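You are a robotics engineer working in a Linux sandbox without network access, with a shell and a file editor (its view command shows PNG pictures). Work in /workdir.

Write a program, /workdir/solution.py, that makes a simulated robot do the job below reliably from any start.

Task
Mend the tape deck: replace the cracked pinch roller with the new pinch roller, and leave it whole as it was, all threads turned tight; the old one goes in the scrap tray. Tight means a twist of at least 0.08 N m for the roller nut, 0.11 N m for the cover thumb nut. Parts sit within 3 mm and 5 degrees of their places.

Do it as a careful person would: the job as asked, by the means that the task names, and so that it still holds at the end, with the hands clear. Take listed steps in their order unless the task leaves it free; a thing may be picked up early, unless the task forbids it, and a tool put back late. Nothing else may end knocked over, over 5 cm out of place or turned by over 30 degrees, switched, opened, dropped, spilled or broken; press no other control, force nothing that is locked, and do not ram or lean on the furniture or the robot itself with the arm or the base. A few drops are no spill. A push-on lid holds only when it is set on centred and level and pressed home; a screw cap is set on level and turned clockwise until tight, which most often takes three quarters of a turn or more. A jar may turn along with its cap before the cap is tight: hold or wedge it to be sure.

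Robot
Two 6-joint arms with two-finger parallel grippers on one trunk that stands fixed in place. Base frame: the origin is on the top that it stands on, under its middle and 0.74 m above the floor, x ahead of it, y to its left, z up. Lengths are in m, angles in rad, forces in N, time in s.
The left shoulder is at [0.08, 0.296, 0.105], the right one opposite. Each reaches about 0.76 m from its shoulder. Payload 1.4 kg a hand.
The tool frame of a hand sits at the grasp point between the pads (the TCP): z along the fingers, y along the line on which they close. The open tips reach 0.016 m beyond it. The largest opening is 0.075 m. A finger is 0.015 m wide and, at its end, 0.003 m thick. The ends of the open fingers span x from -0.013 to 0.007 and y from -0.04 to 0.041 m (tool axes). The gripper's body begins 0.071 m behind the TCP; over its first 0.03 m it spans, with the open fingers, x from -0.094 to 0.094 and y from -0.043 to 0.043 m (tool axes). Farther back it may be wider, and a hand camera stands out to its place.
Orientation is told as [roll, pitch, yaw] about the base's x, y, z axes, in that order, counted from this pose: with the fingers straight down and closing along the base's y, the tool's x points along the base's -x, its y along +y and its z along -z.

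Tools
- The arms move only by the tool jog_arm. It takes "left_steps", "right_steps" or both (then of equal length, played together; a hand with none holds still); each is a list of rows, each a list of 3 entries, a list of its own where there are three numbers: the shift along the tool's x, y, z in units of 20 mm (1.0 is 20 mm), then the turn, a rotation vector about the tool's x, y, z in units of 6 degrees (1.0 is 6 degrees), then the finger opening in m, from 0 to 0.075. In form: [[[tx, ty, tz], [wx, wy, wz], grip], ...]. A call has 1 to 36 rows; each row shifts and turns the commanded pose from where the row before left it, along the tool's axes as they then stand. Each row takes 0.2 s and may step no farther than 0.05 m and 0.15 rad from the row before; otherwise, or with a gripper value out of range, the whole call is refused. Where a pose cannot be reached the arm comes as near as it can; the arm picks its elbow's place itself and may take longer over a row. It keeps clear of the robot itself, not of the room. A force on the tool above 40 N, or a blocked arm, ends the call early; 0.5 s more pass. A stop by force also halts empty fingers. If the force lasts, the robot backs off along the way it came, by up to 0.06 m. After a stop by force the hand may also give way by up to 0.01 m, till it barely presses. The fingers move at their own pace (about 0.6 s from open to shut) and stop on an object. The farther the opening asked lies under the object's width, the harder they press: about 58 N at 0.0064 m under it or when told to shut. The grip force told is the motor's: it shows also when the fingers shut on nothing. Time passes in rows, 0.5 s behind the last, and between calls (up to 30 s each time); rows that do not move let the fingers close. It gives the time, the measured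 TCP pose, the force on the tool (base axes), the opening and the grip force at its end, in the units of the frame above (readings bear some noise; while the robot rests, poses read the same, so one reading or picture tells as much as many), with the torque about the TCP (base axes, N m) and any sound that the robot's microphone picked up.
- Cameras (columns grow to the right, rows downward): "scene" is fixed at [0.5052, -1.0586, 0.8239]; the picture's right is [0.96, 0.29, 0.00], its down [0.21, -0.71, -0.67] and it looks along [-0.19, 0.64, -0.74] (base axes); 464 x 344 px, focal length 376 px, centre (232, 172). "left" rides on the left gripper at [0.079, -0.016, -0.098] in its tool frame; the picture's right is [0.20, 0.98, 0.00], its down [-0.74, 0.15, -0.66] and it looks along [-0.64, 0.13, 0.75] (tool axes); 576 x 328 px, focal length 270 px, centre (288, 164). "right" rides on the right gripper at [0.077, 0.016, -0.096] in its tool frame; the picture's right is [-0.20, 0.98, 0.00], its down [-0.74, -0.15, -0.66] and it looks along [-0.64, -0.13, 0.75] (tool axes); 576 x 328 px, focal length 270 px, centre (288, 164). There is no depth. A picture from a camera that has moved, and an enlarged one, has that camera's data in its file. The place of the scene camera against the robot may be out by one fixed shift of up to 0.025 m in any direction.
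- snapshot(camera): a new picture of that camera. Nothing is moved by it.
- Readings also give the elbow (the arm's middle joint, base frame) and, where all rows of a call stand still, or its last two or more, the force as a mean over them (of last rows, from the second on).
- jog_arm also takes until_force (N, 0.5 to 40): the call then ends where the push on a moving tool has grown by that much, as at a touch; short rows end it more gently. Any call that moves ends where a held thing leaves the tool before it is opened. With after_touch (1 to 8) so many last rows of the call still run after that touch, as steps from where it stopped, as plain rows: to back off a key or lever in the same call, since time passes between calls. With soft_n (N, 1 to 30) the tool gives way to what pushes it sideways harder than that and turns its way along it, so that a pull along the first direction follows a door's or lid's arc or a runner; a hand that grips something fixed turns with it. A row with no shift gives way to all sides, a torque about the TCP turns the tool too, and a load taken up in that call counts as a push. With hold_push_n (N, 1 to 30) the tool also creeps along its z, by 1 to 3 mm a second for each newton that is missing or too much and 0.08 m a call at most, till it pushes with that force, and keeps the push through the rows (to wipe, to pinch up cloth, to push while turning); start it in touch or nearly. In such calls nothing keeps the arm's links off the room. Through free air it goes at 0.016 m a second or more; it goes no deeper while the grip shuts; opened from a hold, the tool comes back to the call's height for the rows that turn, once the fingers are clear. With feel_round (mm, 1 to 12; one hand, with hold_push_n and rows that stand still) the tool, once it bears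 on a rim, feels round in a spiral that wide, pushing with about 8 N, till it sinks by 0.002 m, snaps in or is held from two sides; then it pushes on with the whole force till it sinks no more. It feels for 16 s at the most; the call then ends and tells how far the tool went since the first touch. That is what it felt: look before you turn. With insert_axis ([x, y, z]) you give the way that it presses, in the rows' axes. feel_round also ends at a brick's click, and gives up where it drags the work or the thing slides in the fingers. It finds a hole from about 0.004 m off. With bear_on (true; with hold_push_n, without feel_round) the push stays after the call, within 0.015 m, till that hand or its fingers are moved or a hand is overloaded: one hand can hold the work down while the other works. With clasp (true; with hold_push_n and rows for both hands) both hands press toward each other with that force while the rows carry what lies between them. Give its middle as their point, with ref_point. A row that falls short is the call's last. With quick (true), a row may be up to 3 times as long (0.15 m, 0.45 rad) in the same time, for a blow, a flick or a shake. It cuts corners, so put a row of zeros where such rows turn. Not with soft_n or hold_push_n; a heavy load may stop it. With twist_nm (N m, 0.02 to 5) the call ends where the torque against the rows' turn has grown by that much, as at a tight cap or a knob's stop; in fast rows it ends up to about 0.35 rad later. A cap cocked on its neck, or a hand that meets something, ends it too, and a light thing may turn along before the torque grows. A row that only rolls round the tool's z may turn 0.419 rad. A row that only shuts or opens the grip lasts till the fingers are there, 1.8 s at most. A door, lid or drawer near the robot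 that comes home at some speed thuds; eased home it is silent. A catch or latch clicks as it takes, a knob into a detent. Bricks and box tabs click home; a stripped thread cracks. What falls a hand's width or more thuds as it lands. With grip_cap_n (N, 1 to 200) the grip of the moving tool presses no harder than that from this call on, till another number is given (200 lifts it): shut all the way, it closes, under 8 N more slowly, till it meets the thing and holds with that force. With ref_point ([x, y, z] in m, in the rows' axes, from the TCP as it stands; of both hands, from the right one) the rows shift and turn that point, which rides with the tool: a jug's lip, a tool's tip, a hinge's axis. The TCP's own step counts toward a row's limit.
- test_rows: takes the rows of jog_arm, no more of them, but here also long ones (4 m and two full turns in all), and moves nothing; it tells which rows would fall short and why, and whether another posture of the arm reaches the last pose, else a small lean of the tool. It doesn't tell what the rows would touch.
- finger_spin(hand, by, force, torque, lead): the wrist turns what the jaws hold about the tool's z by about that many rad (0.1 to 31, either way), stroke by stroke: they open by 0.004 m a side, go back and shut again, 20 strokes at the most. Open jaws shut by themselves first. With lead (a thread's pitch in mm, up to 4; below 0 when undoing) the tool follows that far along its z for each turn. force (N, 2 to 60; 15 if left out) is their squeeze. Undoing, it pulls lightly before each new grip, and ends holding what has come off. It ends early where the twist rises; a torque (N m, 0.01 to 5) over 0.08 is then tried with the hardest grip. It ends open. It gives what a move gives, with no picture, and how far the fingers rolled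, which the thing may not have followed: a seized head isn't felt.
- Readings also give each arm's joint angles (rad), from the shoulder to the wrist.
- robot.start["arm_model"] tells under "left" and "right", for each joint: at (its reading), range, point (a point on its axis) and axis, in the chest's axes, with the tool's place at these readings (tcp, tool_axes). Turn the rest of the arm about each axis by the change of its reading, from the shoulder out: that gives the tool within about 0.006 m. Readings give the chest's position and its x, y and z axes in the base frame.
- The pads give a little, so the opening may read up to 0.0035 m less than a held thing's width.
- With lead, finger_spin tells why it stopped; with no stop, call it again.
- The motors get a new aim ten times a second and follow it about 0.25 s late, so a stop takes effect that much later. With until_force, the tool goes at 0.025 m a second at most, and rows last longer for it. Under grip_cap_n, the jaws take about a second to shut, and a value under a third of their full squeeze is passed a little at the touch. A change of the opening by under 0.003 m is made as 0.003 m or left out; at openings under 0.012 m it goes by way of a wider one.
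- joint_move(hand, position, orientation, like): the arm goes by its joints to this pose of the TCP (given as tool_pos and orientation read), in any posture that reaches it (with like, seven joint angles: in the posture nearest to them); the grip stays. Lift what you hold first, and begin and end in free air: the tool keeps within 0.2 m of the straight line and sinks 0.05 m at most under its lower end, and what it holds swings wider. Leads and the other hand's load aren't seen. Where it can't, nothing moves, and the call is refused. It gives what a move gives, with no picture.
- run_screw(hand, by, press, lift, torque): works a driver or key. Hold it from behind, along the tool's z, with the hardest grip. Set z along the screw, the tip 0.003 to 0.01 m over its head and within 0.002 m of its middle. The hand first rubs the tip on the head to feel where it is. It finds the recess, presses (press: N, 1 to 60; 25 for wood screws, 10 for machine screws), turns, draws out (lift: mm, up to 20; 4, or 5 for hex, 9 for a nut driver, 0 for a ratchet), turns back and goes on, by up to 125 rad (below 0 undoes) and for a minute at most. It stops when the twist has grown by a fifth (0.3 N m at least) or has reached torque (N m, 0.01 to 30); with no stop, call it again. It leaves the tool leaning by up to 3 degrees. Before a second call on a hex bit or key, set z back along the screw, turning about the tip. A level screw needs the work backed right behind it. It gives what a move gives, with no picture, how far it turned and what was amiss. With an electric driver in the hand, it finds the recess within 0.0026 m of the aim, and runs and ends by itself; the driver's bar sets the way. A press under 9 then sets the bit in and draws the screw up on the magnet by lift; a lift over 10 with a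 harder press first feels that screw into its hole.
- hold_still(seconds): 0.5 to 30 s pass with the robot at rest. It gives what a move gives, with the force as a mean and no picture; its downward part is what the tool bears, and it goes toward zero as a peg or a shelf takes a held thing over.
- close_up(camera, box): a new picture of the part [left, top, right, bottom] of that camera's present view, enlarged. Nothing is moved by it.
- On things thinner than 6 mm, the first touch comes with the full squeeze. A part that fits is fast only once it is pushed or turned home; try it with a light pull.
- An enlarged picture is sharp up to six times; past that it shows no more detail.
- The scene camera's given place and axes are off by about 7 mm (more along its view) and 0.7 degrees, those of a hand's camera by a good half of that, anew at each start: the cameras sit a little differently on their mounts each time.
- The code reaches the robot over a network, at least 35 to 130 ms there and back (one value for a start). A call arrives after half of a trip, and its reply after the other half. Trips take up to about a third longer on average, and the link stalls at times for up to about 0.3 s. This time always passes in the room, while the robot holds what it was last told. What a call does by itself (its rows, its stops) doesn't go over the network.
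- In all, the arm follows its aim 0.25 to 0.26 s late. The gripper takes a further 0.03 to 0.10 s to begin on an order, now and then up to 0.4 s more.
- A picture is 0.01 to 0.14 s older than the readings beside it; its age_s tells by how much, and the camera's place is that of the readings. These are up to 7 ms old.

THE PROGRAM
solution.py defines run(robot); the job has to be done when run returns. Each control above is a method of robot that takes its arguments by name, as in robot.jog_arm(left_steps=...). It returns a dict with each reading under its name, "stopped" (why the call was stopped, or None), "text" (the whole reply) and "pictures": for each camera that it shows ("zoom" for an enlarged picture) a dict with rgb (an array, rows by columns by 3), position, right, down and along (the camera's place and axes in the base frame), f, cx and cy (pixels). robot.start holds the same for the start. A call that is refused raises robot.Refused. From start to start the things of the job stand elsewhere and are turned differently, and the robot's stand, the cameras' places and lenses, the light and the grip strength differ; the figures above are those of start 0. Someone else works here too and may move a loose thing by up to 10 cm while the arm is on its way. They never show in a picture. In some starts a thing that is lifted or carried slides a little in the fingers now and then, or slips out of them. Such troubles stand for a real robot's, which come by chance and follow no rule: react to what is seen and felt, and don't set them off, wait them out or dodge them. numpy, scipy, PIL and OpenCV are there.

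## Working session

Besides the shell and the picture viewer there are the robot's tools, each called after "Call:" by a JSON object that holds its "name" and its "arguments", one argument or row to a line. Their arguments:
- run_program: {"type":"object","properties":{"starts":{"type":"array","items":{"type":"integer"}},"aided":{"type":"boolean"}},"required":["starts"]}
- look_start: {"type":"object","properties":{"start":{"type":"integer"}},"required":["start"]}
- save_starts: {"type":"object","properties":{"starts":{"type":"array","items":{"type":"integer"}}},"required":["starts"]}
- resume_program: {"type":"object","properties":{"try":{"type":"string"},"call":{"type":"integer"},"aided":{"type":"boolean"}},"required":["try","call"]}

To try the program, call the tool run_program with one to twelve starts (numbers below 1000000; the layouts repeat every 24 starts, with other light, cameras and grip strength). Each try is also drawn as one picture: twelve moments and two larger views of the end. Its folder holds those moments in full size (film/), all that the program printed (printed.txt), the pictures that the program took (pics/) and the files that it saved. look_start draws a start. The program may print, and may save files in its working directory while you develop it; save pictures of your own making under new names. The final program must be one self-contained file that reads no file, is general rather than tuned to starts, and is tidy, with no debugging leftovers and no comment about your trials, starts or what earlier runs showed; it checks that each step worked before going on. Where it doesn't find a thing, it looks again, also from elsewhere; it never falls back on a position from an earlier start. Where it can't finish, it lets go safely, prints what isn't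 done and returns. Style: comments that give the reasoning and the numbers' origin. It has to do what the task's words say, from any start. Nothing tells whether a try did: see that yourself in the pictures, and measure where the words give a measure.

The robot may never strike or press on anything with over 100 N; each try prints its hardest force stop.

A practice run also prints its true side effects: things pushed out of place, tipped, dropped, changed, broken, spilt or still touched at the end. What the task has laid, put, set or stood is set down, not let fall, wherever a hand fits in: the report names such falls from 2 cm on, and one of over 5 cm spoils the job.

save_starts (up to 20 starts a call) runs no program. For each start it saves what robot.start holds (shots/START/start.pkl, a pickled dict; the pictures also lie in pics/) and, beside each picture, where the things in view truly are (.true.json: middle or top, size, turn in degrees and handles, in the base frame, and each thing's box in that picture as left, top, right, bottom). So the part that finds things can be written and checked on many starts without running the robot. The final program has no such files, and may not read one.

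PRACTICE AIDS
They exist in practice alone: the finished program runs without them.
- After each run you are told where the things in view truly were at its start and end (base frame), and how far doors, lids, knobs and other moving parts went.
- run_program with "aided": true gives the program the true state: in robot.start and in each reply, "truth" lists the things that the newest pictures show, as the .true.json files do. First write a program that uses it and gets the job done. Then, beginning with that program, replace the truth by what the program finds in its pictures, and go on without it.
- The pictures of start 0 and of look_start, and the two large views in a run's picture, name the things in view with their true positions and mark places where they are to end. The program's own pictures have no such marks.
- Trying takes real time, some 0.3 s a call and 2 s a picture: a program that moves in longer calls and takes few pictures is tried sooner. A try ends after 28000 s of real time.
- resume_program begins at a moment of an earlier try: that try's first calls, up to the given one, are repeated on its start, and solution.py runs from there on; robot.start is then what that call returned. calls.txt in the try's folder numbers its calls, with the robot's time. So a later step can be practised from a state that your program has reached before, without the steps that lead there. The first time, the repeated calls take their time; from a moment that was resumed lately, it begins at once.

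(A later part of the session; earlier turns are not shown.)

```bash
cd /workdir && cat src/10_geometry.py src/40_arm.py
```

```text
from contextlib import suppress
from itertools import product

import cv2
import numpy as np
from scipy.optimize import least_squares
from scipy.spatial import ConvexHull
from scipy.spatial.transform import Rotation

MM = 1e-3
DEG = np.pi / 180
WIDE = 0.075        # the gripper's largest opening


class Failure(Exception):
    """A step did not work and cannot be repaired."""


# ---------------------------------------------------------------- geometry

def wrapped(angle):
    return (angle + np.pi) % (2 * np.pi) - np.pi


def ramp(total, step):
    """Stations up to the total, at most a step apart, and closer at the start and the end."""
    count = int(abs(total) / step) + 3
    steps = np.minimum(np.minimum(np.arange(1, count + 1), np.arange(count, 0, -1)), 3)
    return total * np.cumsum(steps) / steps.sum()


def turn(vector):
    return Rotation.from_rotvec(vector).as_matrix()


def turn_vector(matrix):
    return Rotation.from_matrix(matrix[:3, :3]).as_rotvec()


def frame(point=(0, 0, 0), axes=None):
    result = np.eye(4)
    result[:3, 3] = point
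    if axes is not None:
        result[:3, :3] = axes
    return result


def inverse(pose):
    return frame(-pose[:3, :3].T @ pose[:3, 3], pose[:3, :3].T)


def apply(pose, points):
    return np.asarray(points) @ pose[:3, :3].T + pose[:3, 3]


def nudged(pose, step):
    """The pose shifted by step[:3] and turned about its own origin by step[3:]."""
    return frame(pose[:3, 3] + step[:3], turn(step[3:]) @ pose[:3, :3])


def difference(pose, other):
    """The step that nudges other to pose."""
    return np.r_[pose[:3, 3] - other[:3, 3], turn_vector(pose[:3, :3] @ other[:3, :3].T)]


FINGERS_DOWN = np.diag([-1.0, 1.0, -1.0])


def upright(point, yaw):
    """A tool pose with the fingers straight down; the hand camera looks along yaw."""
    return frame(point, turn([0, 0, yaw]) @ FINGERS_DOWN)


def yaw_of(tool):
    return np.arctan2(-tool[1, 0], -tool[0, 0])


def lean_of(tool):
    return np.arccos(min(-tool[2, 2], 1))


def level(point, yaw=0.0):
    """The pose of a thing that stands level."""
    return frame(point, turn([0, 0, yaw]))


def heading(pose):
    return np.arctan2(pose[1, 0], pose[0, 0])


def raised(pose, height):
    return frame(pose[:3, 3] + [0, 0, height], pose[:3, :3])


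def backed(tool, distance):
    """The tool drawn back along its fingers."""
    return tool @ frame((0, 0, -distance))


class Solid:
    """A convex body, given by its corners."""

    def __init__(self, corners):
        self.corners, self.faces = corners, ConvexHull(corners).equations

    def beyond(self, points):
        return (points @ self.faces[:, :3].T + self.faces[:, 3]).min(0).max()

    def gap(self, pose, other):
        """At least this much room lies between this body, set at the pose, and the other."""
        return max(other.beyond(apply(pose, self.corners)), self.beyond(apply(inverse(pose), other.corners)))


def read_pose(reading):
    axes = Rotation.from_euler('xyz', reading['right_orientation']).as_matrix()
    return frame(reading['right_tool_pos'], axes @ FINGERS_DOWN)


class Kinematics:
    """The right arm's six joints (the model's third entry is a fixed dummy)."""
    JOINTS = [0, 1, 3, 4, 5, 6]

    def __init__(self, start):
        model = start['arm_model']['right']
        chest = frame(start['chest position'], np.array(start['chest axes']).T)
        self.at = np.array(model['at'])[self.JOINTS]
        self.low, self.high = np.array(model['range'])[self.JOINTS].T
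        self.points = apply(chest, np.array(model['point'])[self.JOINTS])
        axes = np.array(model['axis'])[self.JOINTS] @ chest[:3, :3].T
        self.axes = axes / np.linalg.norm(axes, axis=1, keepdims=True)
        tool_axes = Rotation.from_matrix(np.array(model['tool_axes']).T).as_matrix()
        self.tool = chest @ frame(model['tcp'], tool_axes)

    def forward(self, joints):
        """The tool's pose and the Jacobian of its shift and turn."""
        chain, points, axes = np.eye(4), [], []
        for point, axis, r in zip(self.points, self.axes, turn(self.axes * (joints - self.at)[:, None])):
            points.append(apply(chain, point))
            axes.append(chain[:3, :3] @ axis)
            chain = chain @ frame(point - r @ point, r)
        tool = chain @ self.tool
        return tool, np.c_[np.cross(axes, tool[:3, 3] - points), axes].T

    def pose(self, joints):
        return self.forward(joints)[0]

    def solve(self, target, joints, low, high):
        """Joints within low..high for the target; out of reach, the tool leans but keeps its place."""
        weight = np.array([1, 1, 1, 0.01, 0.01, 0.01])
        joints = np.clip(joints, low, high)
        for _ in range(40):
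            tool, jacobian = self.forward(joints)
            error, jacobian = weight * difference(target, tool), weight[:, None] * jacobian
            end, steps = (joints >= high) * 1 - (joints <= low), []
            for free in product(*((1, 0) if at_end else (1,) for at_end in end)):     # at its end it may stay
                part = jacobian * free
                step = np.linalg.solve(part.T @ part + 1e-8 * np.eye(6), part.T @ error)
                if np.all(step * end <= 0):
                    steps.append(step)
            step = min(steps, key=lambda step: np.linalg.norm(jacobian @ step - error))
            size = np.abs(step).max()
            joints = np.clip(joints + step * min(1, 0.3 / max(size, 1e-9)), low, high)
            if size < 1e-5:
                break
        return joints



# ---------------------------------------------------------------- the arm

class Arm:
    """Moves the right hand to true poses, given in the deck frame.

    The motors' readings are out by a fixed angle at each joint. These angles and the deck's
    place are fitted to the hand poses seen in pictures; what is left over at the latest
    picture is added as a local correction.
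    """
    ROW = 0.2
    # The soft wrist joints follow their command this much later than the big ones (s).
    DELAY = np.array([0, 0, 0, 0.14, 0.14, 0.14])
    STIFFNESS = np.array([80, 80, 80, 10, 10, 10])      # N m a radian, from pushes on the deck
    # Room at the joints' ends for the command to lead the joint; the elbow is never stretched.
    MARGIN = np.array([0.035, 0.035, 0.3, 0.035, 0.035, 0.035])

    def __init__(self, robot):
        self.robot = robot
        self.kinematics = Kinematics(robot.start)
        self.offsets = np.zeros(6)
        self.deck = np.eye(4)
        self.correction = np.zeros(6)
        self.sightings = []
        self.take(robot.start)
        self.command = self.joints.copy()
        self.goal = self.joints.copy()
        self.grip = min(self.opening, WIDE)
        self.adrift = False
        self.sticking = np.array([1.4, 1.2, 1.4, 1.3, 1.7, 1.5])     # in units of the sliding friction

    def take(self, reply):
        """Keeps a reply's readings. Angles read to 0.1 degree only, so the place is matched exactly."""
        self.reading = reply
        self.opening = reply['right_width']
        rough = np.array(reply['right_joint angles'])[Kinematics.JOINTS]
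        self.joints = self.kinematics.solve(read_pose(reply), rough, rough - 0.02, rough + 0.02)
        return reply

    def model(self, joints):
        return inverse(self.deck) @ self.kinematics.pose(joints + self.offsets)

    def pose(self, joints=None):
        return nudged(self.model(self.joints if joints is None else joints), self.correction)

    def joints_for(self, pose, near=None):
        low, high = self.kinematics.low + self.MARGIN, self.kinematics.high - self.MARGIN
        near = self.goal if near is None else near
        target = self.deck @ nudged(pose, -self.correction)
        shifted = self.kinematics.solve(target, near + self.offsets, low + self.offsets, high + self.offsets)
        return shifted - self.offsets

    def reached(self, pose):
        """The pose that the hand would truly take for this one."""
        point = pose[:3, 3]
        halfway = self.easy_yaw(point) + wrapped(yaw_of(pose) - self.easy_yaw(point)) / 2
        return self.pose(self.joints_for(pose, self.joints_for(upright(point, halfway))))

    def shoulder(self):
        return apply(inverse(self.deck), self.kinematics.points[0])

    def easy_yaw(self, point):
        """The yaw at which the wrist's roll is in the middle of its range: away from the shoulder."""
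        away = point - self.shoulder()
        return np.arctan2(away[1], away[0])

    def roll_range(self, point):
        """The lowest and highest yaw at which the hand can stand upright on the point."""
        ends = []
        for step in (-3 * DEG, 3 * DEG):
            yaw, joints = self.easy_yaw(point), self.goal
            while abs(yaw - self.easy_yaw(point)) < 130 * DEG:
                pose = upright(point, yaw + step)
                joints = self.joints_for(pose, joints)
                if abs(difference(self.pose(joints), pose)[5]) > 0.5 * DEG:
                    break
                yaw += step
            ends.append(yaw)
        return ends

    def friction(self):
        """How far each joint trails its command while it slides (rad), from ramps up and down.
        The shoulder's friction grows with its load, that is with the arm's reach."""
        reach = np.linalg.norm((self.pose(self.goal)[:3, 3] - self.shoulder())[:2])
        return np.array([7, 2.5 + 58 * reach, 15, 10.5, 11, 11]) * 1e-3

    def learn(self, seen, refit):
        """Takes in the hand's true pose as a picture showed it."""
        if refit:
            self.sightings.append((self.joints, seen))
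            start = self.deck

            def misses(x):
                deck = nudged(start, np.r_[x[6:9], 0, 0, x[9]])
                rows = [difference(deck @ pose, self.kinematics.pose(joints + x[:6]))
                        for joints, pose in self.sightings]
                # Good to 0.5 mm and 0.2 degrees; the big joints are seldom out by over a degree.
                return np.r_[(np.array(rows) / np.repeat([0.5 * MM, 0.2 * DEG], 3)).ravel(),
                             x[:6] / (np.array([1, 0.5, 0.5, 3, 3, 3]) * DEG)]

            x = least_squares(misses, np.r_[self.offsets, np.zeros(4)], x_scale=0.01, loss='soft_l1',
                              f_scale=2, max_nfev=8).x
            self.offsets, self.deck = x[:6], nudged(start, np.r_[x[6:9], 0, 0, x[9]])
        self.correction = difference(seen, self.model(self.joints))

    def rows(self, commands):
        """Joint commands as relative tool steps, and whether they need quick rows."""
        rows, last, longest = [], self.kinematics.pose(self.command), 0
        for joints in commands:
            pose = self.kinematics.pose(joints)
            step = inverse(last) @ pose
            shift, spin = step[:3, 3], turn_vector(step)
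            # A plain row may step 0.05 m and 0.15 rad, a quick one three times as far.
            length = max(np.linalg.norm(shift) / 0.049, np.linalg.norm(spin) / 0.148)
            parts = int(length / 3) + 1
            for k in range(parts):
                rows.append([(turn(-spin * k / parts) @ shift / parts / 0.02).tolist(),
                             (spin / parts / (6 * DEG)).tolist(), float(self.grip)])
            last, longest = pose, max(longest, length)
        return rows, longest > 1

    def allows(self, poses):
        """Whether the robot, which keeps well clear of its own body, would go through the poses."""
        rows, _ = self.rows(self.path(poses, 0.08, 0.42))
        return 'short by' not in self.robot.test_rows(right_steps=rows[:36])['text']

    def play(self, commands, **options):
        """Sends joint commands, one a row. Tells whether all were played."""
        commands = np.clip(commands, self.kinematics.low + 0.004, self.kinematics.high - 0.004)
        rows, quick = self.rows(commands)
        self.command = commands[-1]
        if quick:
            options['quick'] = True
        for first in range(0, len(rows), 36):
            reply = self.take(self.robot.jog_arm(right_steps=rows[first:first + 36], **options))
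            if reply['stopped'] or 'short by' in reply['text']:
                # The robot has put its command where the hand is, to within the friction.
                self.command, self.goal, self.adrift = self.joints.copy(), self.joints.copy(), True
                return False
        return True

    def regain(self):
        """After a stop, in free air: shaking brings the joints onto the robot's true command."""
        if self.adrift:
            self.adrift = False
            sizes = np.linspace(2.8, 1.4, 10) * (-1) ** np.arange(10)
            self.play([*(self.command + size * self.friction() for size in sizes), self.command])
            self.command, self.goal = self.joints.copy(), self.joints.copy()

    def path(self, poses, pace, spin):
        """Joints along straight lines through the poses, a row every pace (m) or spin (rad)."""
        stops = [self.pose(self.goal)]
        for pose in poses:
            rolls = [wrapped(yaw_of(p) - self.easy_yaw(p[:3, 3])) for p in (stops[-1], pose)]
            if abs(rolls[1] - rolls[0]) > 140 * DEG:        # the short way round may lead past the roll's end
                middle = (stops[-1][:3, 3] + pose[:3, 3]) / 2
                stops.append(upright(middle, self.easy_yaw(middle) + np.mean(rolls)))
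            stops.append(pose)
        joints, path = self.goal, []
        for last, pose in zip(stops, stops[1:]):
            step = difference(pose, last)
            count = int(max(np.linalg.norm(step[:3]) / pace, np.linalg.norm(step[3:]) / spin)) + 1
            for k in range(1, count + 1):
                joints = self.joints_for(nudged(last, step * k / count), joints)
                path.append(joints)

    def follow(self, path, dither=0.0, press=0.0, **options):
        """Runs along a joint path. Each command leads its joint by its friction and its delay.
        A dither, in units of the friction, keeps a part from jamming on its pin; press is a
        downward force (N) that the joints keep up on the way."""
        self.goal = path[-1]
        friction = self.friction()
        lead = np.clip(self.command - self.joints, -friction, friction)
        path = np.vstack([self.joints, path, path[-1], path[-1]])
        commands = []
        for k in range(1, len(path) - 1):
            lead = np.clip(lead + friction * (path[k] - path[k - 1]) / 0.002, -friction, friction)
            speed = (path[k + 1] - path[k - 1]) / (2 * self.ROW)
            load = -press * self.kinematics.forward(path[k] + self.offsets)[1][2] / self.STIFFNESS
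            commands.append(path[k] + lead + load + self.DELAY * speed + dither * friction * (-1) ** k)
        return self.play([*commands, self.goal], **options)

    def move(self, *poses, pace=0.025, spin=0.22, **options):
        return self.follow(self.path(poses, pace, spin), **options)

    def recentre(self):
        """After a move in free air. My copy of the robot's command, summed up from relative
        rows, drifts by some mrad in a hundred calls; it shows in what the joints miss their goal by."""
        self.command = self.command + 0.3 * np.clip(self.joints - self.goal, -0.015, 0.015)

    def trim(self, target, held=np.eye(4), within=0.5 * MM, yaw_within=3 * DEG):
        """Brings the held frame onto the target's place and yaw, finer than friction lets a plain
        move: a pulse of one row slides a joint by half of what it exceeds its sticking by.
        Only shoulder and wrist are pulsed; what that tilts the hand is slight."""
        used, told = [1, 3, 4, 5], [0, 1, 2, 5]
        slack = np.array([within, within, max(within, 1 * MM), yaw_within])
        for _ in range(8):
            pose = self.pose() @ held
            error = difference(target, pose)[told]
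            if np.linalg.norm(error[:2]) < within and np.all(np.abs(error) < slack):
                return
            effect = np.array([difference(self.pose(self.joints + 1e-3 * axis) @ held, pose)[told] / 1e-3
                               for axis in np.eye(6)[used]]).T
            wanted, moved = np.zeros(6), np.zeros(6)
            wanted[used] = np.linalg.solve(effect, error * (np.abs(error) > [0, 0, 0.7, 0.7] * slack))
            wanted[used] *= np.linalg.norm(effect * wanted[used] / slack[:, None], axis=0) > 0.55
            self.goal = np.where(wanted != 0, self.joints + wanted, self.goal)
            sticking = self.sticking * self.friction() * np.sign(wanted)
            self.play([self.goal + sticking + np.clip(wanted, -0.02, 0.02), self.goal])
            # A pulse falls short where the joint sticks harder, or its command lies farther back.
            moved[used] = np.linalg.solve(effect, difference(self.pose() @ held, pose)[told])
            short = 0.6 * np.clip(wanted - moved, -0.008, 0.008) * (wanted != 0)
            self.sticking = np.clip(self.sticking + 0.7 * short * np.sign(wanted) / self.friction(), 0.8, 2.4)
            self.command = self.command - short
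            log('    pulse', error * [1e3, 1e3, 1e3, 1 / DEG], wanted[used] * 1e3, moved[used] * 1e3, self.sticking[used].round(2).tolist())  # DEV

    def sinking(self, depth):
        """The joints that lower the hand by the shoulder alone. The hand works at about the
        shoulder's height, so this is nearly straight down, and no other joint's friction errs."""
        fall = (self.pose()[2, 3] - self.pose(self.joints + [0, 1e-3, 0, 0, 0, 0])[2, 3]) / 1e-3
        return self.joints + [0, depth / fall, 0, 0, 0, 0]

    def set_grip(self, opening, **options):
        self.grip = opening
        return self.play([self.command], **options)
```

```bash
cd /workdir && cat src/60_job.py
```

```text
# ---------------------------------------------------------------- handling things

class Lost(Exception):
    """A thing is not where it was thought to be, or no longer in the fingers."""


class Hand:
    """Finds, takes, carries and puts the parts."""
    TRAVEL = 0.155      # the TCP's height at which fingers and a held ring pass over the studs
    GAP = 0.015         # the fingers open this much wider than a thing
    # Places over the deck and beside it from which the camera covers all that the arm can reach.
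    LOOKOUTS = np.array([(-260, 70), (-240, 120), (-150, 60), (-70, 10), (-60, 110), (60, -10), (60, 110),
                         (150, 50), (130, -80), (0, -110)]) * MM

    def __init__(self, robot, cover, rings):
        self.robot, self.cover, self.rings = robot, cover, rings
        self.arm = Arm(robot)
        self.eyes = Eyes(robot, self.arm, [cover, *rings])
        self.carried = None
        self.tray = None

    # ------------------------------------------------------------ getting about

    def move(self, *poses, **options):
        """A move that has to run to its end, and to keep what it carries."""
        played = self.arm.move(*poses, **options)
        self.check_hold()
        if not played:
            raise Failure(f"the hand was stopped: {self.arm.reading['stopped'] or 'out of reach'}")

    def check_hold(self):
        thing = self.carried
        if thing is not None and self.arm.opening < thing.width - 4 * MM:
            self.let_go()
            raise Lost(thing.name)

    def route(self, target):
        """Up, round the shoulder in an arc, so as to keep clear of the arm's own foot, and down."""
        arm = self.arm
        here, shoulder = arm.pose(arm.goal), arm.shoulder()
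        height = max(self.TRAVEL, target[2, 3])
        ends = np.array([(np.linalg.norm((pose[:3, 3] - shoulder)[:2]), arm.easy_yaw(pose[:3, 3]),
                          wrapped(yaw_of(pose) - arm.easy_yaw(pose[:3, 3]))) for pose in (here, target)])
        count = int(np.max(np.abs(ends[1] - ends[0])[1:] / [25 * DEG, 100 * DEG])) + 1
        arc = [upright((*(shoulder[:2] + radius * np.array([np.cos(angle), np.sin(angle)])), height), angle + roll)
               for radius, angle, roll in np.linspace(*ends, count + 1)[1:-1]]
        if np.linalg.norm(difference(target, here) / np.repeat([15 * MM, 10 * DEG], 3) * [1, 1, 0, 1, 1, 1]) < 1:
            return [raised(target, max(here[2, 3] - target[2, 3], 0)), target]
        return [raised(here, height - here[2, 3]), *arc, raised(target, height - target[2, 3]), target]

    def travel(self, target, opening=None):
        """The fingers take a new opening only when they are up, clear of everything."""
        self.arm.regain()
        route = self.route(target)
        if opening not in (None, self.arm.grip):
            self.move(route.pop(0))
            self.arm.grip = opening
        self.move(*route)
        self.arm.recentre()

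    def opening_for(self, thing):
        return min(thing.width + self.GAP, WIDE)

    def choose(self, poses, thing, floor, approach):
        """Of tool poses at a thing, the one with most room, up to 10 mm, that the robot allows.
        Leaning and rolling count against a pose; approach(pose) is where the hand comes from."""
        arm = self.arm
        foot = [drum(0, 0, 50, 0, 52), drum(0, 0, 36, 0, 100), drum(0, 0, 20, 0, 400)]      # the trunk
        foot += [corners + [*arm.kinematics.points[0][:2], 0]
                 for corners in (drum(0, 0, 42, 0, 70), drum(0, 0, 58, 70, 140))]           # the shoulder
        around = [*OBSTACLES, *self.eyes.solids(but=thing), *(apply(inverse(arm.deck), corners) for corners in foot)]
        around = [Solid(corners) for corners in around if corners[:, 2].max() > floor + 3 * MM]
        hand = [Solid(corners) for corners in hand_bodies(self.opening_for(thing))]

        def merit(pose):
            room = min(part.gap(at, solid) for at in (pose, approach(pose)) for part in hand for solid in around)
            roll = wrapped(yaw_of(pose) - arm.easy_yaw(pose[:3, 3]))
            return min(room, 10 * MM) - (0.15 * lean_of(pose) + 0.005 * abs(roll)) / DEG * MM, room

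        for (_, room), pose in sorted(((merit(pose), pose) for pose in poses), key=lambda pair: -pair[0][0]):
            if room > -1 * MM and arm.allows([*self.route(approach(pose)), pose]):
                log('chose room %.0f lean %.0f roll %.0f' % (room / MM, lean_of(pose) / DEG, wrapped(yaw_of(pose) - arm.easy_yaw(pose[:3, 3])) / DEG))  # DEV
                return pose
        raise Failure(f'the hand has no room at the {thing.name}')

    def yaws_at(self, point):
        return self.arm.easy_yaw(point) + np.arange(-110, 111, 10) * DEG

    def reachable(self, poses):
        return [pose for pose in poses if np.linalg.norm(difference(self.arm.reached(pose), pose)[3:]) < 2 * DEG]

    # ------------------------------------------------------------ finding

    def find_deck(self):
        arm, eyes = self.arm, self.eyes
        arm.grip = WIDE
        self.move(raised(arm.pose(), 0.165 - arm.pose()[2, 3]))
        for _ in range(3):
            scene, middle = eyes.snapshot('scene'), np.r_[arm.kinematics.points[0][:2] + [0.2, 0], 0.071]
            top = TopView(scene, inverse(scene.camera), middle, 0.7, 5 * MM)
            score, pose = top.find(DECK_PLAN, np.arange(0, 360, 4) * DEG)
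            if score > 0.4:
                arm.deck = raised(pose, -pose[2, 3])
                self.travel(upright((0, 0, 0.165), arm.easy_yaw(np.zeros(3))))
                if eyes.fit_fingers() and eyes.catch_deck(700):
                    return
            # The arm may be hiding the deck: swing it aside and look again.
            arm.follow(np.linspace(arm.goal, [-1.2, *arm.goal[1:]], 15))
        raise Failure('the tape deck was not found')

    def calibrate(self):
        """Pictures from poses that differ in place and roll tell the joints' offsets."""
        seen = 0
        for x, y, roll in ((-0.07, 0, -50), (-0.07, 0, 50), (0.07, 0, 60), (0.07, 0, -50), (0, 0.09, -30)):
            point = np.array([x, y, self.TRAVEL])
            self.travel(upright(point, self.arm.easy_yaw(point) + roll * DEG))
            self.eyes.picture = self.eyes.snapshot()
            seen += self.eyes.catch_deck(30)
        log('offsets', self.arm.offsets / DEG)  # DEV
        if seen < 3:
            raise Failure('the deck is not seen well enough to work on it')

    def survey(self, near):
        """Takes pictures from one lookout after another, first those that face a point.
        Gives the middle of what each shows."""
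        arm, views = self.arm, []
        for point in np.c_[self.LOOKOUTS, np.full(len(self.LOOKOUTS), self.TRAVEL)]:
            for yaw in arm.easy_yaw(point) + np.array([-40, 15, 70]) * DEG:
                views.append((point[:2] + 0.04 * np.array([np.cos(yaw), np.sin(yaw)]), upright(point, yaw)))
        for middle, pose in sorted(views, key=lambda view: np.linalg.norm(view[0] - near[:2])):
            if arm.allows(self.route(pose)):
                self.travel(pose, None if self.carried else 0.004)      # shut fingers hide least
                self.eyes.look()
                yield middle

    def floors(self, points, thing):
        """The height on which a thing would stand at each point; -1 where something else stands."""
        x, y = np.abs(points[..., 0]) / MM, points[..., 1] / MM
        floors = np.select([np.hypot(x - 88, y - 138) < 43, (x < 181) & (y > -46) & (y < 221), (x < 330) & (y > 250)],
                           [REEL_TOP * MM, DECK_TOP * MM, -1], 0)
        if thing is not self.cover:
            inside = np.all(np.abs(apply(inverse(self.cover.place), points)[..., :2]) < [0.086, 0.028], axis=2)
            floors[inside] = self.cover.place[2, 3] + self.cover.height
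            others = [ring.place[:2, 3] for ring in self.rings if ring is not thing and ring.place is not None]
            for taken in others + [knob[:, :2].mean(0) for knob in KNOBS]:
                floors[np.linalg.norm(points[..., :2] - taken, axis=2) < 0.018] = -1
        return floors

    def hunt(self, thing, near):
        """Looks for a thing on its pin and on all that it may stand on."""
        eyes = self.eyes
        log('HUNT', thing.name)  # DEV
        was_on_pin = np.linalg.norm(near[:2] - thing.home[:2]) < 0.03
        if was_on_pin:
            self.travel(upright((*thing.home[:2], self.TRAVEL), 90 * DEG), self.opening_for(thing))
            eyes.look()
            if eyes.gauge(thing, np.linspace(thing.home[2], max(thing.tip - 2 * MM, thing.rest), 4)):
                return
        for middle in self.survey(near):
            heights = (0, DECK_TOP * MM, REEL_TOP * MM, self.cover.place[2, 3] + self.cover.height)
            finds = [eyes.search(thing, np.r_[middle, height], 0.26,
                                 lambda points: self.floors(points, thing) == height) for height in heights]
            for score, pose in sorted(finds, key=lambda find: -find[0]):
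                if score > 0.5 and eyes.measure(thing, pose):
                    return
        raise Failure(f'the {thing.name} was not found')

    def find_tray(self):
        """The far side of the deck from the arm is searched first."""
        for middle in self.survey(np.array([0.3, 0.05]) if self.tray is None else self.tray[:2, 3]):
            score, pose = self.eyes.search_tray(middle, 0.3)
            if score > 1.2:
                self.tray = pose
                return
        raise Failure('the scrap tray was not found')

    def sight(self, thing, reach=0.012):
        """Finds a thing near its place in the latest picture."""
        score, pose = self.eyes.search(thing, thing.place[:3, 3], reach)
        if not (score > 0.25 and self.eyes.measure(thing, pose)):
            raise Lost(thing.name)

    # ------------------------------------------------------------ taking

    def grasp(self, thing, yaw, lean=0.0):
        """The tool's pose for gripping. Leant about its closing line, the pads stay upright; they
        pinch 10 mm beyond the TCP, with their lowest corner as high as when the hand is upright."""
        tool = upright((0, 0, 0), yaw) @ frame(axes=turn([0, lean, 0]))
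        lowest = apply(tool, np.vstack([FINGER_OUTER, FINGER_INNER]) * MM)[:, 2].min()
        offset = np.r_[-apply(tool, (0, 0, 0.01))[:2], thing.grip_height - 16.2 * MM - lowest]
        return frame(thing.place[:3, 3] + offset, tool[:3, :3])

    def reach_for(self, thing, yaw=None):
        """Brings the open fingers round a thing, at the yaw or else wherever there is room."""
        arm, point, lean = self.arm, thing.place[:3, 3], 0.0

        def hover(pose):
            return backed(pose, thing.height + 0.018)       # from there the fingers do not hide it

        if thing is self.cover:
            yaw = heading(thing.place)
        elif yaw is None:
            for leans in ((0,), (0, 15, -15, 30, -30, -40)):
                ways = [(self.grasp(thing, yaw, lean * DEG), lean * DEG) for lean in leans for yaw in self.yaws_at(point)]
                try:
                    pose = self.choose(self.reachable([way[0] for way in ways]), thing, point[2], hover)
                    break
                except Failure:
                    if len(leans) > 1:
                        raise
            yaw, lean = yaw_of(pose), next(way[1] for way in ways if way[0] is pose)
        self.travel(hover(self.grasp(thing, yaw, lean)), self.opening_for(thing))
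        self.eyes.look(refit=True)
        self.sight(thing)
        if thing is self.cover:
            yaw = heading(thing.place)
        thing.place = level(thing.place[:3, 3], yaw)
        target = self.grasp(thing, yaw, lean)
        self.move(backed(target, thing.height + 2 * MM), target, pace=0.008)
        if thing.place[2, 3] > 0.05:        # on the table the deck is too far to tell the pose better
            self.eyes.look()
        arm.trim(target, within=0.7 * MM, yaw_within=2 * thing.yaw_within)
        show(arm, 'at ' + thing.name, target)  # DEV

    def close_on(self, thing, force=25):
        self.arm.set_grip(0, grip_cap_n=force)
        if abs(self.arm.opening - thing.width) > 3.5 * MM:
            self.arm.set_grip(self.opening_for(thing))
            raise Lost(thing.name)

    def take(self, thing):
        """Grips a thing and notes how it sits in the hand, while it still stands level."""
        if isinstance(thing, Nut) and thing.on_pin():
            return self.unscrew(thing)
        # On the spindle, the capstan and the heads leave room for the fingers on one line only.
        self.reach_for(thing, 90 * DEG if thing.on_pin() and thing.home[2] < 0.09 else None)
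        self.close_on(thing)
        if thing.place[2, 3] > 0.05:
            self.eyes.look()
        else:
            self.eyes.picture = self.eyes.snapshot()
        self.eyes.measure(thing)
        thing.held, self.carried = inverse(self.arm.pose()) @ thing.place, thing
        show(self.arm, 'holds', None, 'held', thing.held[:3, 3] / MM)  # DEV

    def holding_at(self, point, yaw):
        """The tool's pose that holds the carried thing level on the point."""
        return level(point, yaw) @ inverse(self.carried.held)

    def slide(self, height, pace=2.5 * MM):
        """Moves the carried thing straight along its pin; gives the height that its underside got to."""
        here = self.eyes.pose_of(self.carried)
        self.move(self.holding_at((*here[:2, 3], height), heading(here)), pace=pace, dither=0.7)
        show(self.arm, 'slid', None, (self.eyes.pose_of(self.carried)[:3, 3] - (*here[:2, 3], height)) / MM)  # DEV
        return self.eyes.pose_of(self.carried)[2, 3]

    def draw_off(self):
        thing = self.carried
        for _ in range(3):
            if self.slide(thing.clear, pace=(5 if thing is self.cover else 2.5) * MM) > thing.clear - 4 * MM:
                return
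        raise Failure(f'the {thing.name} sticks on its pin')

    # ------------------------------------------------------------ putting

    def let_go(self):
        thing = self.carried
        pose = self.eyes.pose_of(thing)
        thing.place, thing.held, self.carried = level(pose[:3, 3], heading(pose)), None, None

    def release(self):
        opening = self.opening_for(self.carried)
        self.let_go()
        self.arm.set_grip(opening)

    def set_down(self):
        """Stands the carried thing on its berth."""
        thing = self.carried
        point, yaw = thing.berth, thing.berth_yaw
        if yaw is None:
            ways = self.reachable([self.holding_at(point, yaw) for yaw in self.yaws_at(point)])
            yaw = heading(self.choose(ways, thing, point[2], lambda pose: raised(pose, 0.03)) @ thing.held)
        self.travel(self.holding_at(point + [0, 0, 0.012], yaw))
        self.eyes.look(refit=True)
        self.eyes.measure_held(thing)
        # 3 mm past the surface presses with about 2 N.
        self.move(self.holding_at(point - [0, 0, 3 * MM], yaw), pace=3 * MM)
        show(self.arm, 'down', None, (self.eyes.pose_of(thing)[:3, 3] - point) / MM)  # DEV
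        self.release()
        thing.place[2, 3] = point[2]
        self.eyes.look()
        self.sight(thing)

    def line_up(self, target):
        """Looks and trims in turn till a picture shows the carried thing at the target."""
        thing = self.carried
        for _ in range(5):
            self.eyes.look()
            self.eyes.measure_held(thing)
            error = difference(target, self.eyes.pose_of(thing))
            log('  lined', error[:3] / MM, (error[3:] / DEG).round(1))  # DEV
            if np.linalg.norm(error[:2]) < 0.55 * MM and abs(error[2]) < 1.2 * MM and abs(error[5]) < thing.yaw_within:
                return
            self.arm.trim(target, thing.held, 0.35 * MM, 0.7 * thing.yaw_within)
            self.check_hold()

    def put_on(self, yaw):
        """Lowers the carried thing over its pin. The tip's chamfer catches a miss of 1.2 mm;
        where the thing lands on the tip all the same, it is lifted and tried round about."""
        arm, thing = self.arm, self.carried
        self.travel(self.holding_at((*thing.home[:2], thing.clear + 2 * MM), yaw))
        self.eyes.look(refit=True)
        self.eyes.measure_held(thing)
        ring = [1.2 * MM * np.array([np.cos(angle), np.sin(angle)]) for angle in np.arange(6) * 140 * DEG]
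        for miss in [0, 0, *ring]:
            over = np.r_[thing.home[:2] + miss, thing.tip + 2 * MM]
            self.move(self.holding_at(over, yaw), pace=4 * MM)
            # The shoulder alone moves the hand on an arc, which strays on the way down to the tip.
            stray = (arm.pose(arm.sinking(2.5 * MM)) @ thing.held - arm.pose() @ thing.held)[:3, 3] * [1, 1, 0]
            self.line_up(level(over - stray, yaw))
            depth = self.eyes.pose_of(thing)[2, 3] - thing.tip + 5 * MM
            arm.follow(np.linspace(arm.joints, arm.sinking(depth), 6)[1:])
            self.check_hold()
            show(arm, 'sunk', None, (self.eyes.pose_of(thing)[:3, 3] - (*thing.home[:2], thing.tip)) / MM)  # DEV
            if self.eyes.pose_of(thing)[2, 3] < thing.tip - 1.3 * MM:
                if any(self.slide(thing.rest - push * MM) < thing.rest + 1 * MM for push in (2, 4, 7)):
                    self.release()
                    self.eyes.look()
                    if not self.eyes.gauge(thing, [thing.rest]):
                        raise Lost(thing.name)
                    return
            self.slide(thing.tip + 5 * MM)
        raise Failure(f'the {thing.name} does not go on')

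    def put_in_tray(self):
        """So far out the hand has to lean; rolled aside, it reaches farthest."""
        arm, eyes, thing = self.arm, self.eyes, self.carried
        for _ in range(4):
            point = self.tray[:3, 3] - 0.01 * level((0, 0, 0), arm.easy_yaw(self.tray[:3, 3]))[:3, 0]
            ways = [arm.reached(upright(point + [0, 0, 0.025], yaw)) for yaw in self.yaws_at(point)]
            lowest = np.vstack([apply(thing.held, thing.solid), *hand_solids(arm.opening)[1:]])
            ways = [raised(pose, TRAY_FLOOR - apply(pose, lowest)[:, 2].min()) for pose in ways]
            pose = self.choose(ways, thing, 0, lambda pose: raised(pose, 0.05))
            self.travel(raised(pose, 0.05))
            eyes.picture = eyes.snapshot()
            score, tray = eyes.search_tray(self.tray[:3, 3], 0.06)
            if score < 0.7:
                self.find_tray()
                continue
            moved, self.tray = np.linalg.norm(tray[:2, 3] - self.tray[:2, 3]), tray
            if moved < 0.015:
                self.move(raised(pose, -5 * MM), pace=6 * MM)
                show(arm, 'in tray', pose)  # DEV
                self.release()
                thing.place[2, 3] = TRAY_FLOOR
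                self.move(raised(pose, 0.04))
                eyes.picture = eyes.snapshot()
                return self.sight(thing, 0.04)
        raise Failure('the scrap tray does not stay in its place')

    def in_tray(self, thing):
        x, y, z = apply(inverse(self.tray), thing.place[:3, 3])
        return abs(x) < 0.055 and abs(y) < 0.04 and z < 0.012

    def shift(self, thing, put, arrived):
        """Takes a thing and puts it. If it has been moved or slips, it is sought and taken again."""
        for _ in range(7):
            if self.carried is None and arrived():
                return
            try:
                if self.carried is None:
                    self.take(thing)
                if thing.on_pin():
                    self.draw_off()
                if lean_of(inverse(thing.held)) > 8 * DEG:
                    self.set_down()     # taken at a slant, it is taken again from above
                else:
                    put()
            except Lost:
                self.hunt(thing, thing.place[:3, 3])
        raise Failure(f'the {thing.name} is lost again and again')

    def retire(self):
        """Leaves what the hand still holds on its pin or its berth, and lifts the hand clear."""
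        thing = self.carried
        if thing is not None:
            point = self.eyes.pose_of(thing)[:3, 3]
            if np.linalg.norm(point[:2] - thing.home[:2]) > 3 * MM or point[2] > thing.tip - 2 * MM:
                with suppress(Failure, Lost):
                    self.set_down()
        if self.carried is not None:
            self.release()
        here = self.arm.pose()
        self.arm.move(raised(here, max(0.19 - here[2, 3], 0)))

    # ------------------------------------------------------------ threads

    def stroke(self, nut, angle, spin=0.25, **options):
        """Turns the gripped nut about its stud, following the thread. Gives the turns that it made."""
        arm, axis = self.arm, frame(nut.home)
        start = arm.pose()
        poses = [raised(axis @ level((0, 0, 0), turned) @ inverse(axis) @ start, nut.pitch * turned / (2 * np.pi))
                 for turned in ramp(angle, spin)]
        arm.move(*poses, pace=1, spin=1, **options)
        return (self.roll(nut, arm.pose()) - self.roll(nut, start)) / (2 * np.pi)

    def roll(self, nut, pose):
        """The hand's yaw at a stud, counted without a jump over the wrist's range."""
        middle = self.arm.easy_yaw(nut.home)
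        return middle + wrapped(yaw_of(pose) - middle)

    def regrip(self, nut, yaw):
        """Opens and swings back to the yaw over the nut: in a fast swing the hand strays by 10 mm."""
        arm = self.arm
        arm.set_grip(self.opening_for(nut))
        arm.regain()
        now, lift, target = self.roll(nut, arm.pose()), nut.height + 2 * MM, self.grasp(nut, yaw)
        over = [raised(self.grasp(nut, now + turned), lift) for turned in (0, 0, *ramp(yaw - now, 0.42), yaw - now)]
        self.move(*over, *(raised(target, lift * share) for share in (0.5, 0.1, -0.1)), pace=1, spin=1)
        show(arm, 'back', target)  # DEV
        arm.recentre()
        arm.trim(target, within=1.5 * MM, yaw_within=10 * DEG)

    def comes_up(self):
        """A light pull: a nut in its thread rises by under 1 mm, a free one goes with the hand."""
        arm = self.arm
        start, joints = arm.pose(), arm.joints
        arm.follow(np.linspace(joints, arm.sinking(-7 * MM), 5)[1:])
        rise = arm.pose()[2, 3] - start[2, 3]
        show(arm, 'pull %.1f' % (rise / MM), start)  # DEV
        if rise < 1.8 * MM:
            arm.follow(joints[None])
        return rise >= 1.8 * MM

    def unscrew(self, nut):
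        """Ends with the free nut in the fingers."""
        arm = self.arm
        yaw = arm.easy_yaw(nut.home)
        self.reach_for(nut, yaw)
        nut.place[:2, 3] = nut.home[:2]
        low, high = arm.roll_range(self.grasp(nut, 0)[:3, 3])
        turns = max((nut.place[2, 3] - nut.home[2]) / nut.pitch, 0)
        for _ in range(24):
            self.close_on(nut)
            if turns > nut.TURNS - 0.5:
                held = inverse(arm.pose()) @ level(nut.place[:3, 3], yaw)
                if self.comes_up():
                    nut.held, self.carried = held, nut
                    return
            # Once loosened, a nut that turns hard is a free one jammed on its stud.
            turns += self.stroke(nut, high - yaw, **({'twist_nm': 0.15} if turns > 1 else {}))
            nut.place[2, 3] = min(nut.home[2] + nut.pitch * turns, nut.rest)
            show(arm, 'turned %.2f' % turns, self.grasp(nut, high))  # DEV
            yaw = low
            self.regrip(nut, yaw)
        raise Failure(f'the {nut.name} does not come off')

    def screw_on(self, nut):
        """Runs a nut that rests on its stud down, with a light press and a grip that slips before a
        thread takes harm. Tells whether it got to its seat, and neither jammed nor spun on top."""
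        arm = self.arm
        low, high = arm.roll_range(self.grasp(nut, 0)[:3, 3])
        turns, stops = 0.0, 0
        self.regrip(nut, high)
        while turns < nut.TURNS + 3 and stops < 3:
            self.close_on(nut, 18)
            turned = -self.stroke(nut, low - high, spin=0.15 if turns < 1 else 0.25, press=2.5, twist_nm=0.12)
            stopped = arm.reading['stopped'] is not None
            turns, stops = turns + turned, (stops + 1) * stopped
            nut.place = level((*nut.home[:2], max(nut.place[2, 3] - nut.pitch * turned, nut.home[2])))
            show(arm, 'turned %.2f' % turns, self.grasp(nut, yaw_of(arm.pose())))  # DEV
            self.regrip(nut, high)
            self.eyes.look()
            seen = self.eyes.gauge(nut, [nut.place[2, 3]])
            nut.place[:2, 3] = nut.home[:2]
            log(truth(self.robot, nut.name[-9:]))  # DEV
            if stopped and nut.place[2, 3] < nut.home[2] + 1.2 * MM:
                return True
            if seen and turns > 4 and nut.place[2, 3] > nut.rest - 1 * MM:
                break
        return False

    def tighten(self, nut):
        """The seat gives like a spring, by 0.012 N m a degree: the nut is turned on in small steps till
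        it bears twice the twist that is asked, in two readings, for they err by up to 0.07 N m."""
        arm, twists = self.arm, [0]
        low, _ = arm.roll_range(self.grasp(nut, 0)[:3, 3])
        for _ in range(3):
            self.regrip(nut, arm.easy_yaw(nut.home) + 50 * DEG)
            self.close_on(nut, 45)
            while min(twists[-2:]) < 0.21 and self.roll(nut, arm.pose()) > low + 15 * DEG and len(twists) < 60:
                turns = self.stroke(nut, -6 * DEG)
                twists.append(arm.reading['right_moment'][2])
                show(arm, 'wrench %.1f deg %.2f' % (turns * 360, twists[-1]), None, truth(self.robot, nut.name[-9:]))  # DEV
            arm.set_grip(self.opening_for(nut))
            if min(twists[-2:]) >= 0.21:
                return
        raise Failure(f'the {nut.name} does not get tight')
```

```bash
cd /workdir && cat src/65_steps.py
```

```text
# ---------------------------------------------------------------- the job

class Job:
    """The steps of the leaflet. What comes off is parked on the deck, where its height is known."""

    def __init__(self, robot):
        self.cover = Cover()
        self.left_nut = Nut('left thumb nut', (11.0, 2.7), 13, (*STUDS[0], 110), 123, (-66, 64), 0.8)
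        self.right_nut = Nut('right thumb nut', (11.0, 2.7), 13, (*STUDS[1], 110), 123, (66, 64), 0.8)
        self.roller_nut = Nut('roller nut', (11.5, 3.3), 11.3, (*SPINDLE, 93.7), 102, (118, -14), 1.0)
        self.spacer = Ring('spacer', (10.5, 3.4), 6.8, (*SPINDLE, 86.6), 102, (120, 72))
        self.old_roller = Ring('cracked roller', (16, 8.1), 13, (*SPINDLE, 73.5), 102, (-125, -10))
        self.new_roller = Ring('new roller', (16, 8.1, 3.3), 13, (*SPINDLE, 73.5), 102, (-125, -10))
        self.new_roller.place = None
        self.hand = Hand(robot, self.cover, [self.left_nut, self.right_nut, self.roller_nut, self.spacer,
                                             self.old_roller, self.new_roller])

    def park(self, part):
        self.hand.shift(part, self.hand.set_down, lambda: np.linalg.norm(part.place[:3, 3] - part.berth) < 0.015)

    def scrap(self, part):
        self.hand.find_tray()
        self.hand.shift(part, self.hand.put_in_tray, lambda: self.hand.in_tray(part))

    def mount(self, part, yaw):
        if part.place is None:
            self.hand.hunt(part, np.array([-0.3, 0.08, 0]))     # the arm's own side of the deck first
        self.hand.shift(part, lambda: self.hand.put_on(yaw),
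                        lambda: part.on_pin() and part.place[2, 3] < part.rest + 1.2 * MM)

    def fasten(self, nut):
        """A nut that does not run down is taken off and started anew."""
        hand = self.hand
        for _ in range(4):
            self.mount(nut, hand.arm.easy_yaw(nut.home) + 30 * DEG)
            try:
                if hand.screw_on(nut):
                    return hand.tighten(nut)
                hand.take(nut)
            except Lost:
                hand.hunt(nut, nut.home)
        raise Failure(f'the {nut.name} does not run down its thread')

    def steps(self):
        return [('find the deck', self.hand.find_deck),
                ('measure the arm against the deck', self.hand.calibrate),
                ('take off the left thumb nut', lambda: self.park(self.left_nut)),
                ('take off the right thumb nut', lambda: self.park(self.right_nut)),
                ('take off the cover', lambda: self.park(self.cover)),
                ('take off the roller nut', lambda: self.park(self.roller_nut)),
                ('take off the spacer', lambda: self.park(self.spacer)),
                ('put the cracked roller in the scrap tray', lambda: self.scrap(self.old_roller)),
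                ('put on the new roller', lambda: self.mount(self.new_roller, 90 * DEG)),
                ('put on the spacer', lambda: self.mount(self.spacer, 90 * DEG)),
                ('screw on the roller nut', lambda: self.fasten(self.roller_nut)),
                ('put on the cover', lambda: self.mount(self.cover, 0)),
                ('screw on the left thumb nut', lambda: self.fasten(self.left_nut)),
                ('screw on the right thumb nut', lambda: self.fasten(self.right_nut))]


def run(robot):
    job = Job(robot)
    steps = job.steps()
    try:
        while steps:
            steps[0][1]()
            del steps[0]
        print('The pinch roller is replaced, and all three nuts are tight.')
    except (Failure, robot.Refused) as trouble:
        print(f'Stopped: {trouble}. Not done:', '; '.join(name for name, _ in steps))
    with suppress(robot.Refused):
        job.hand.retire()
```

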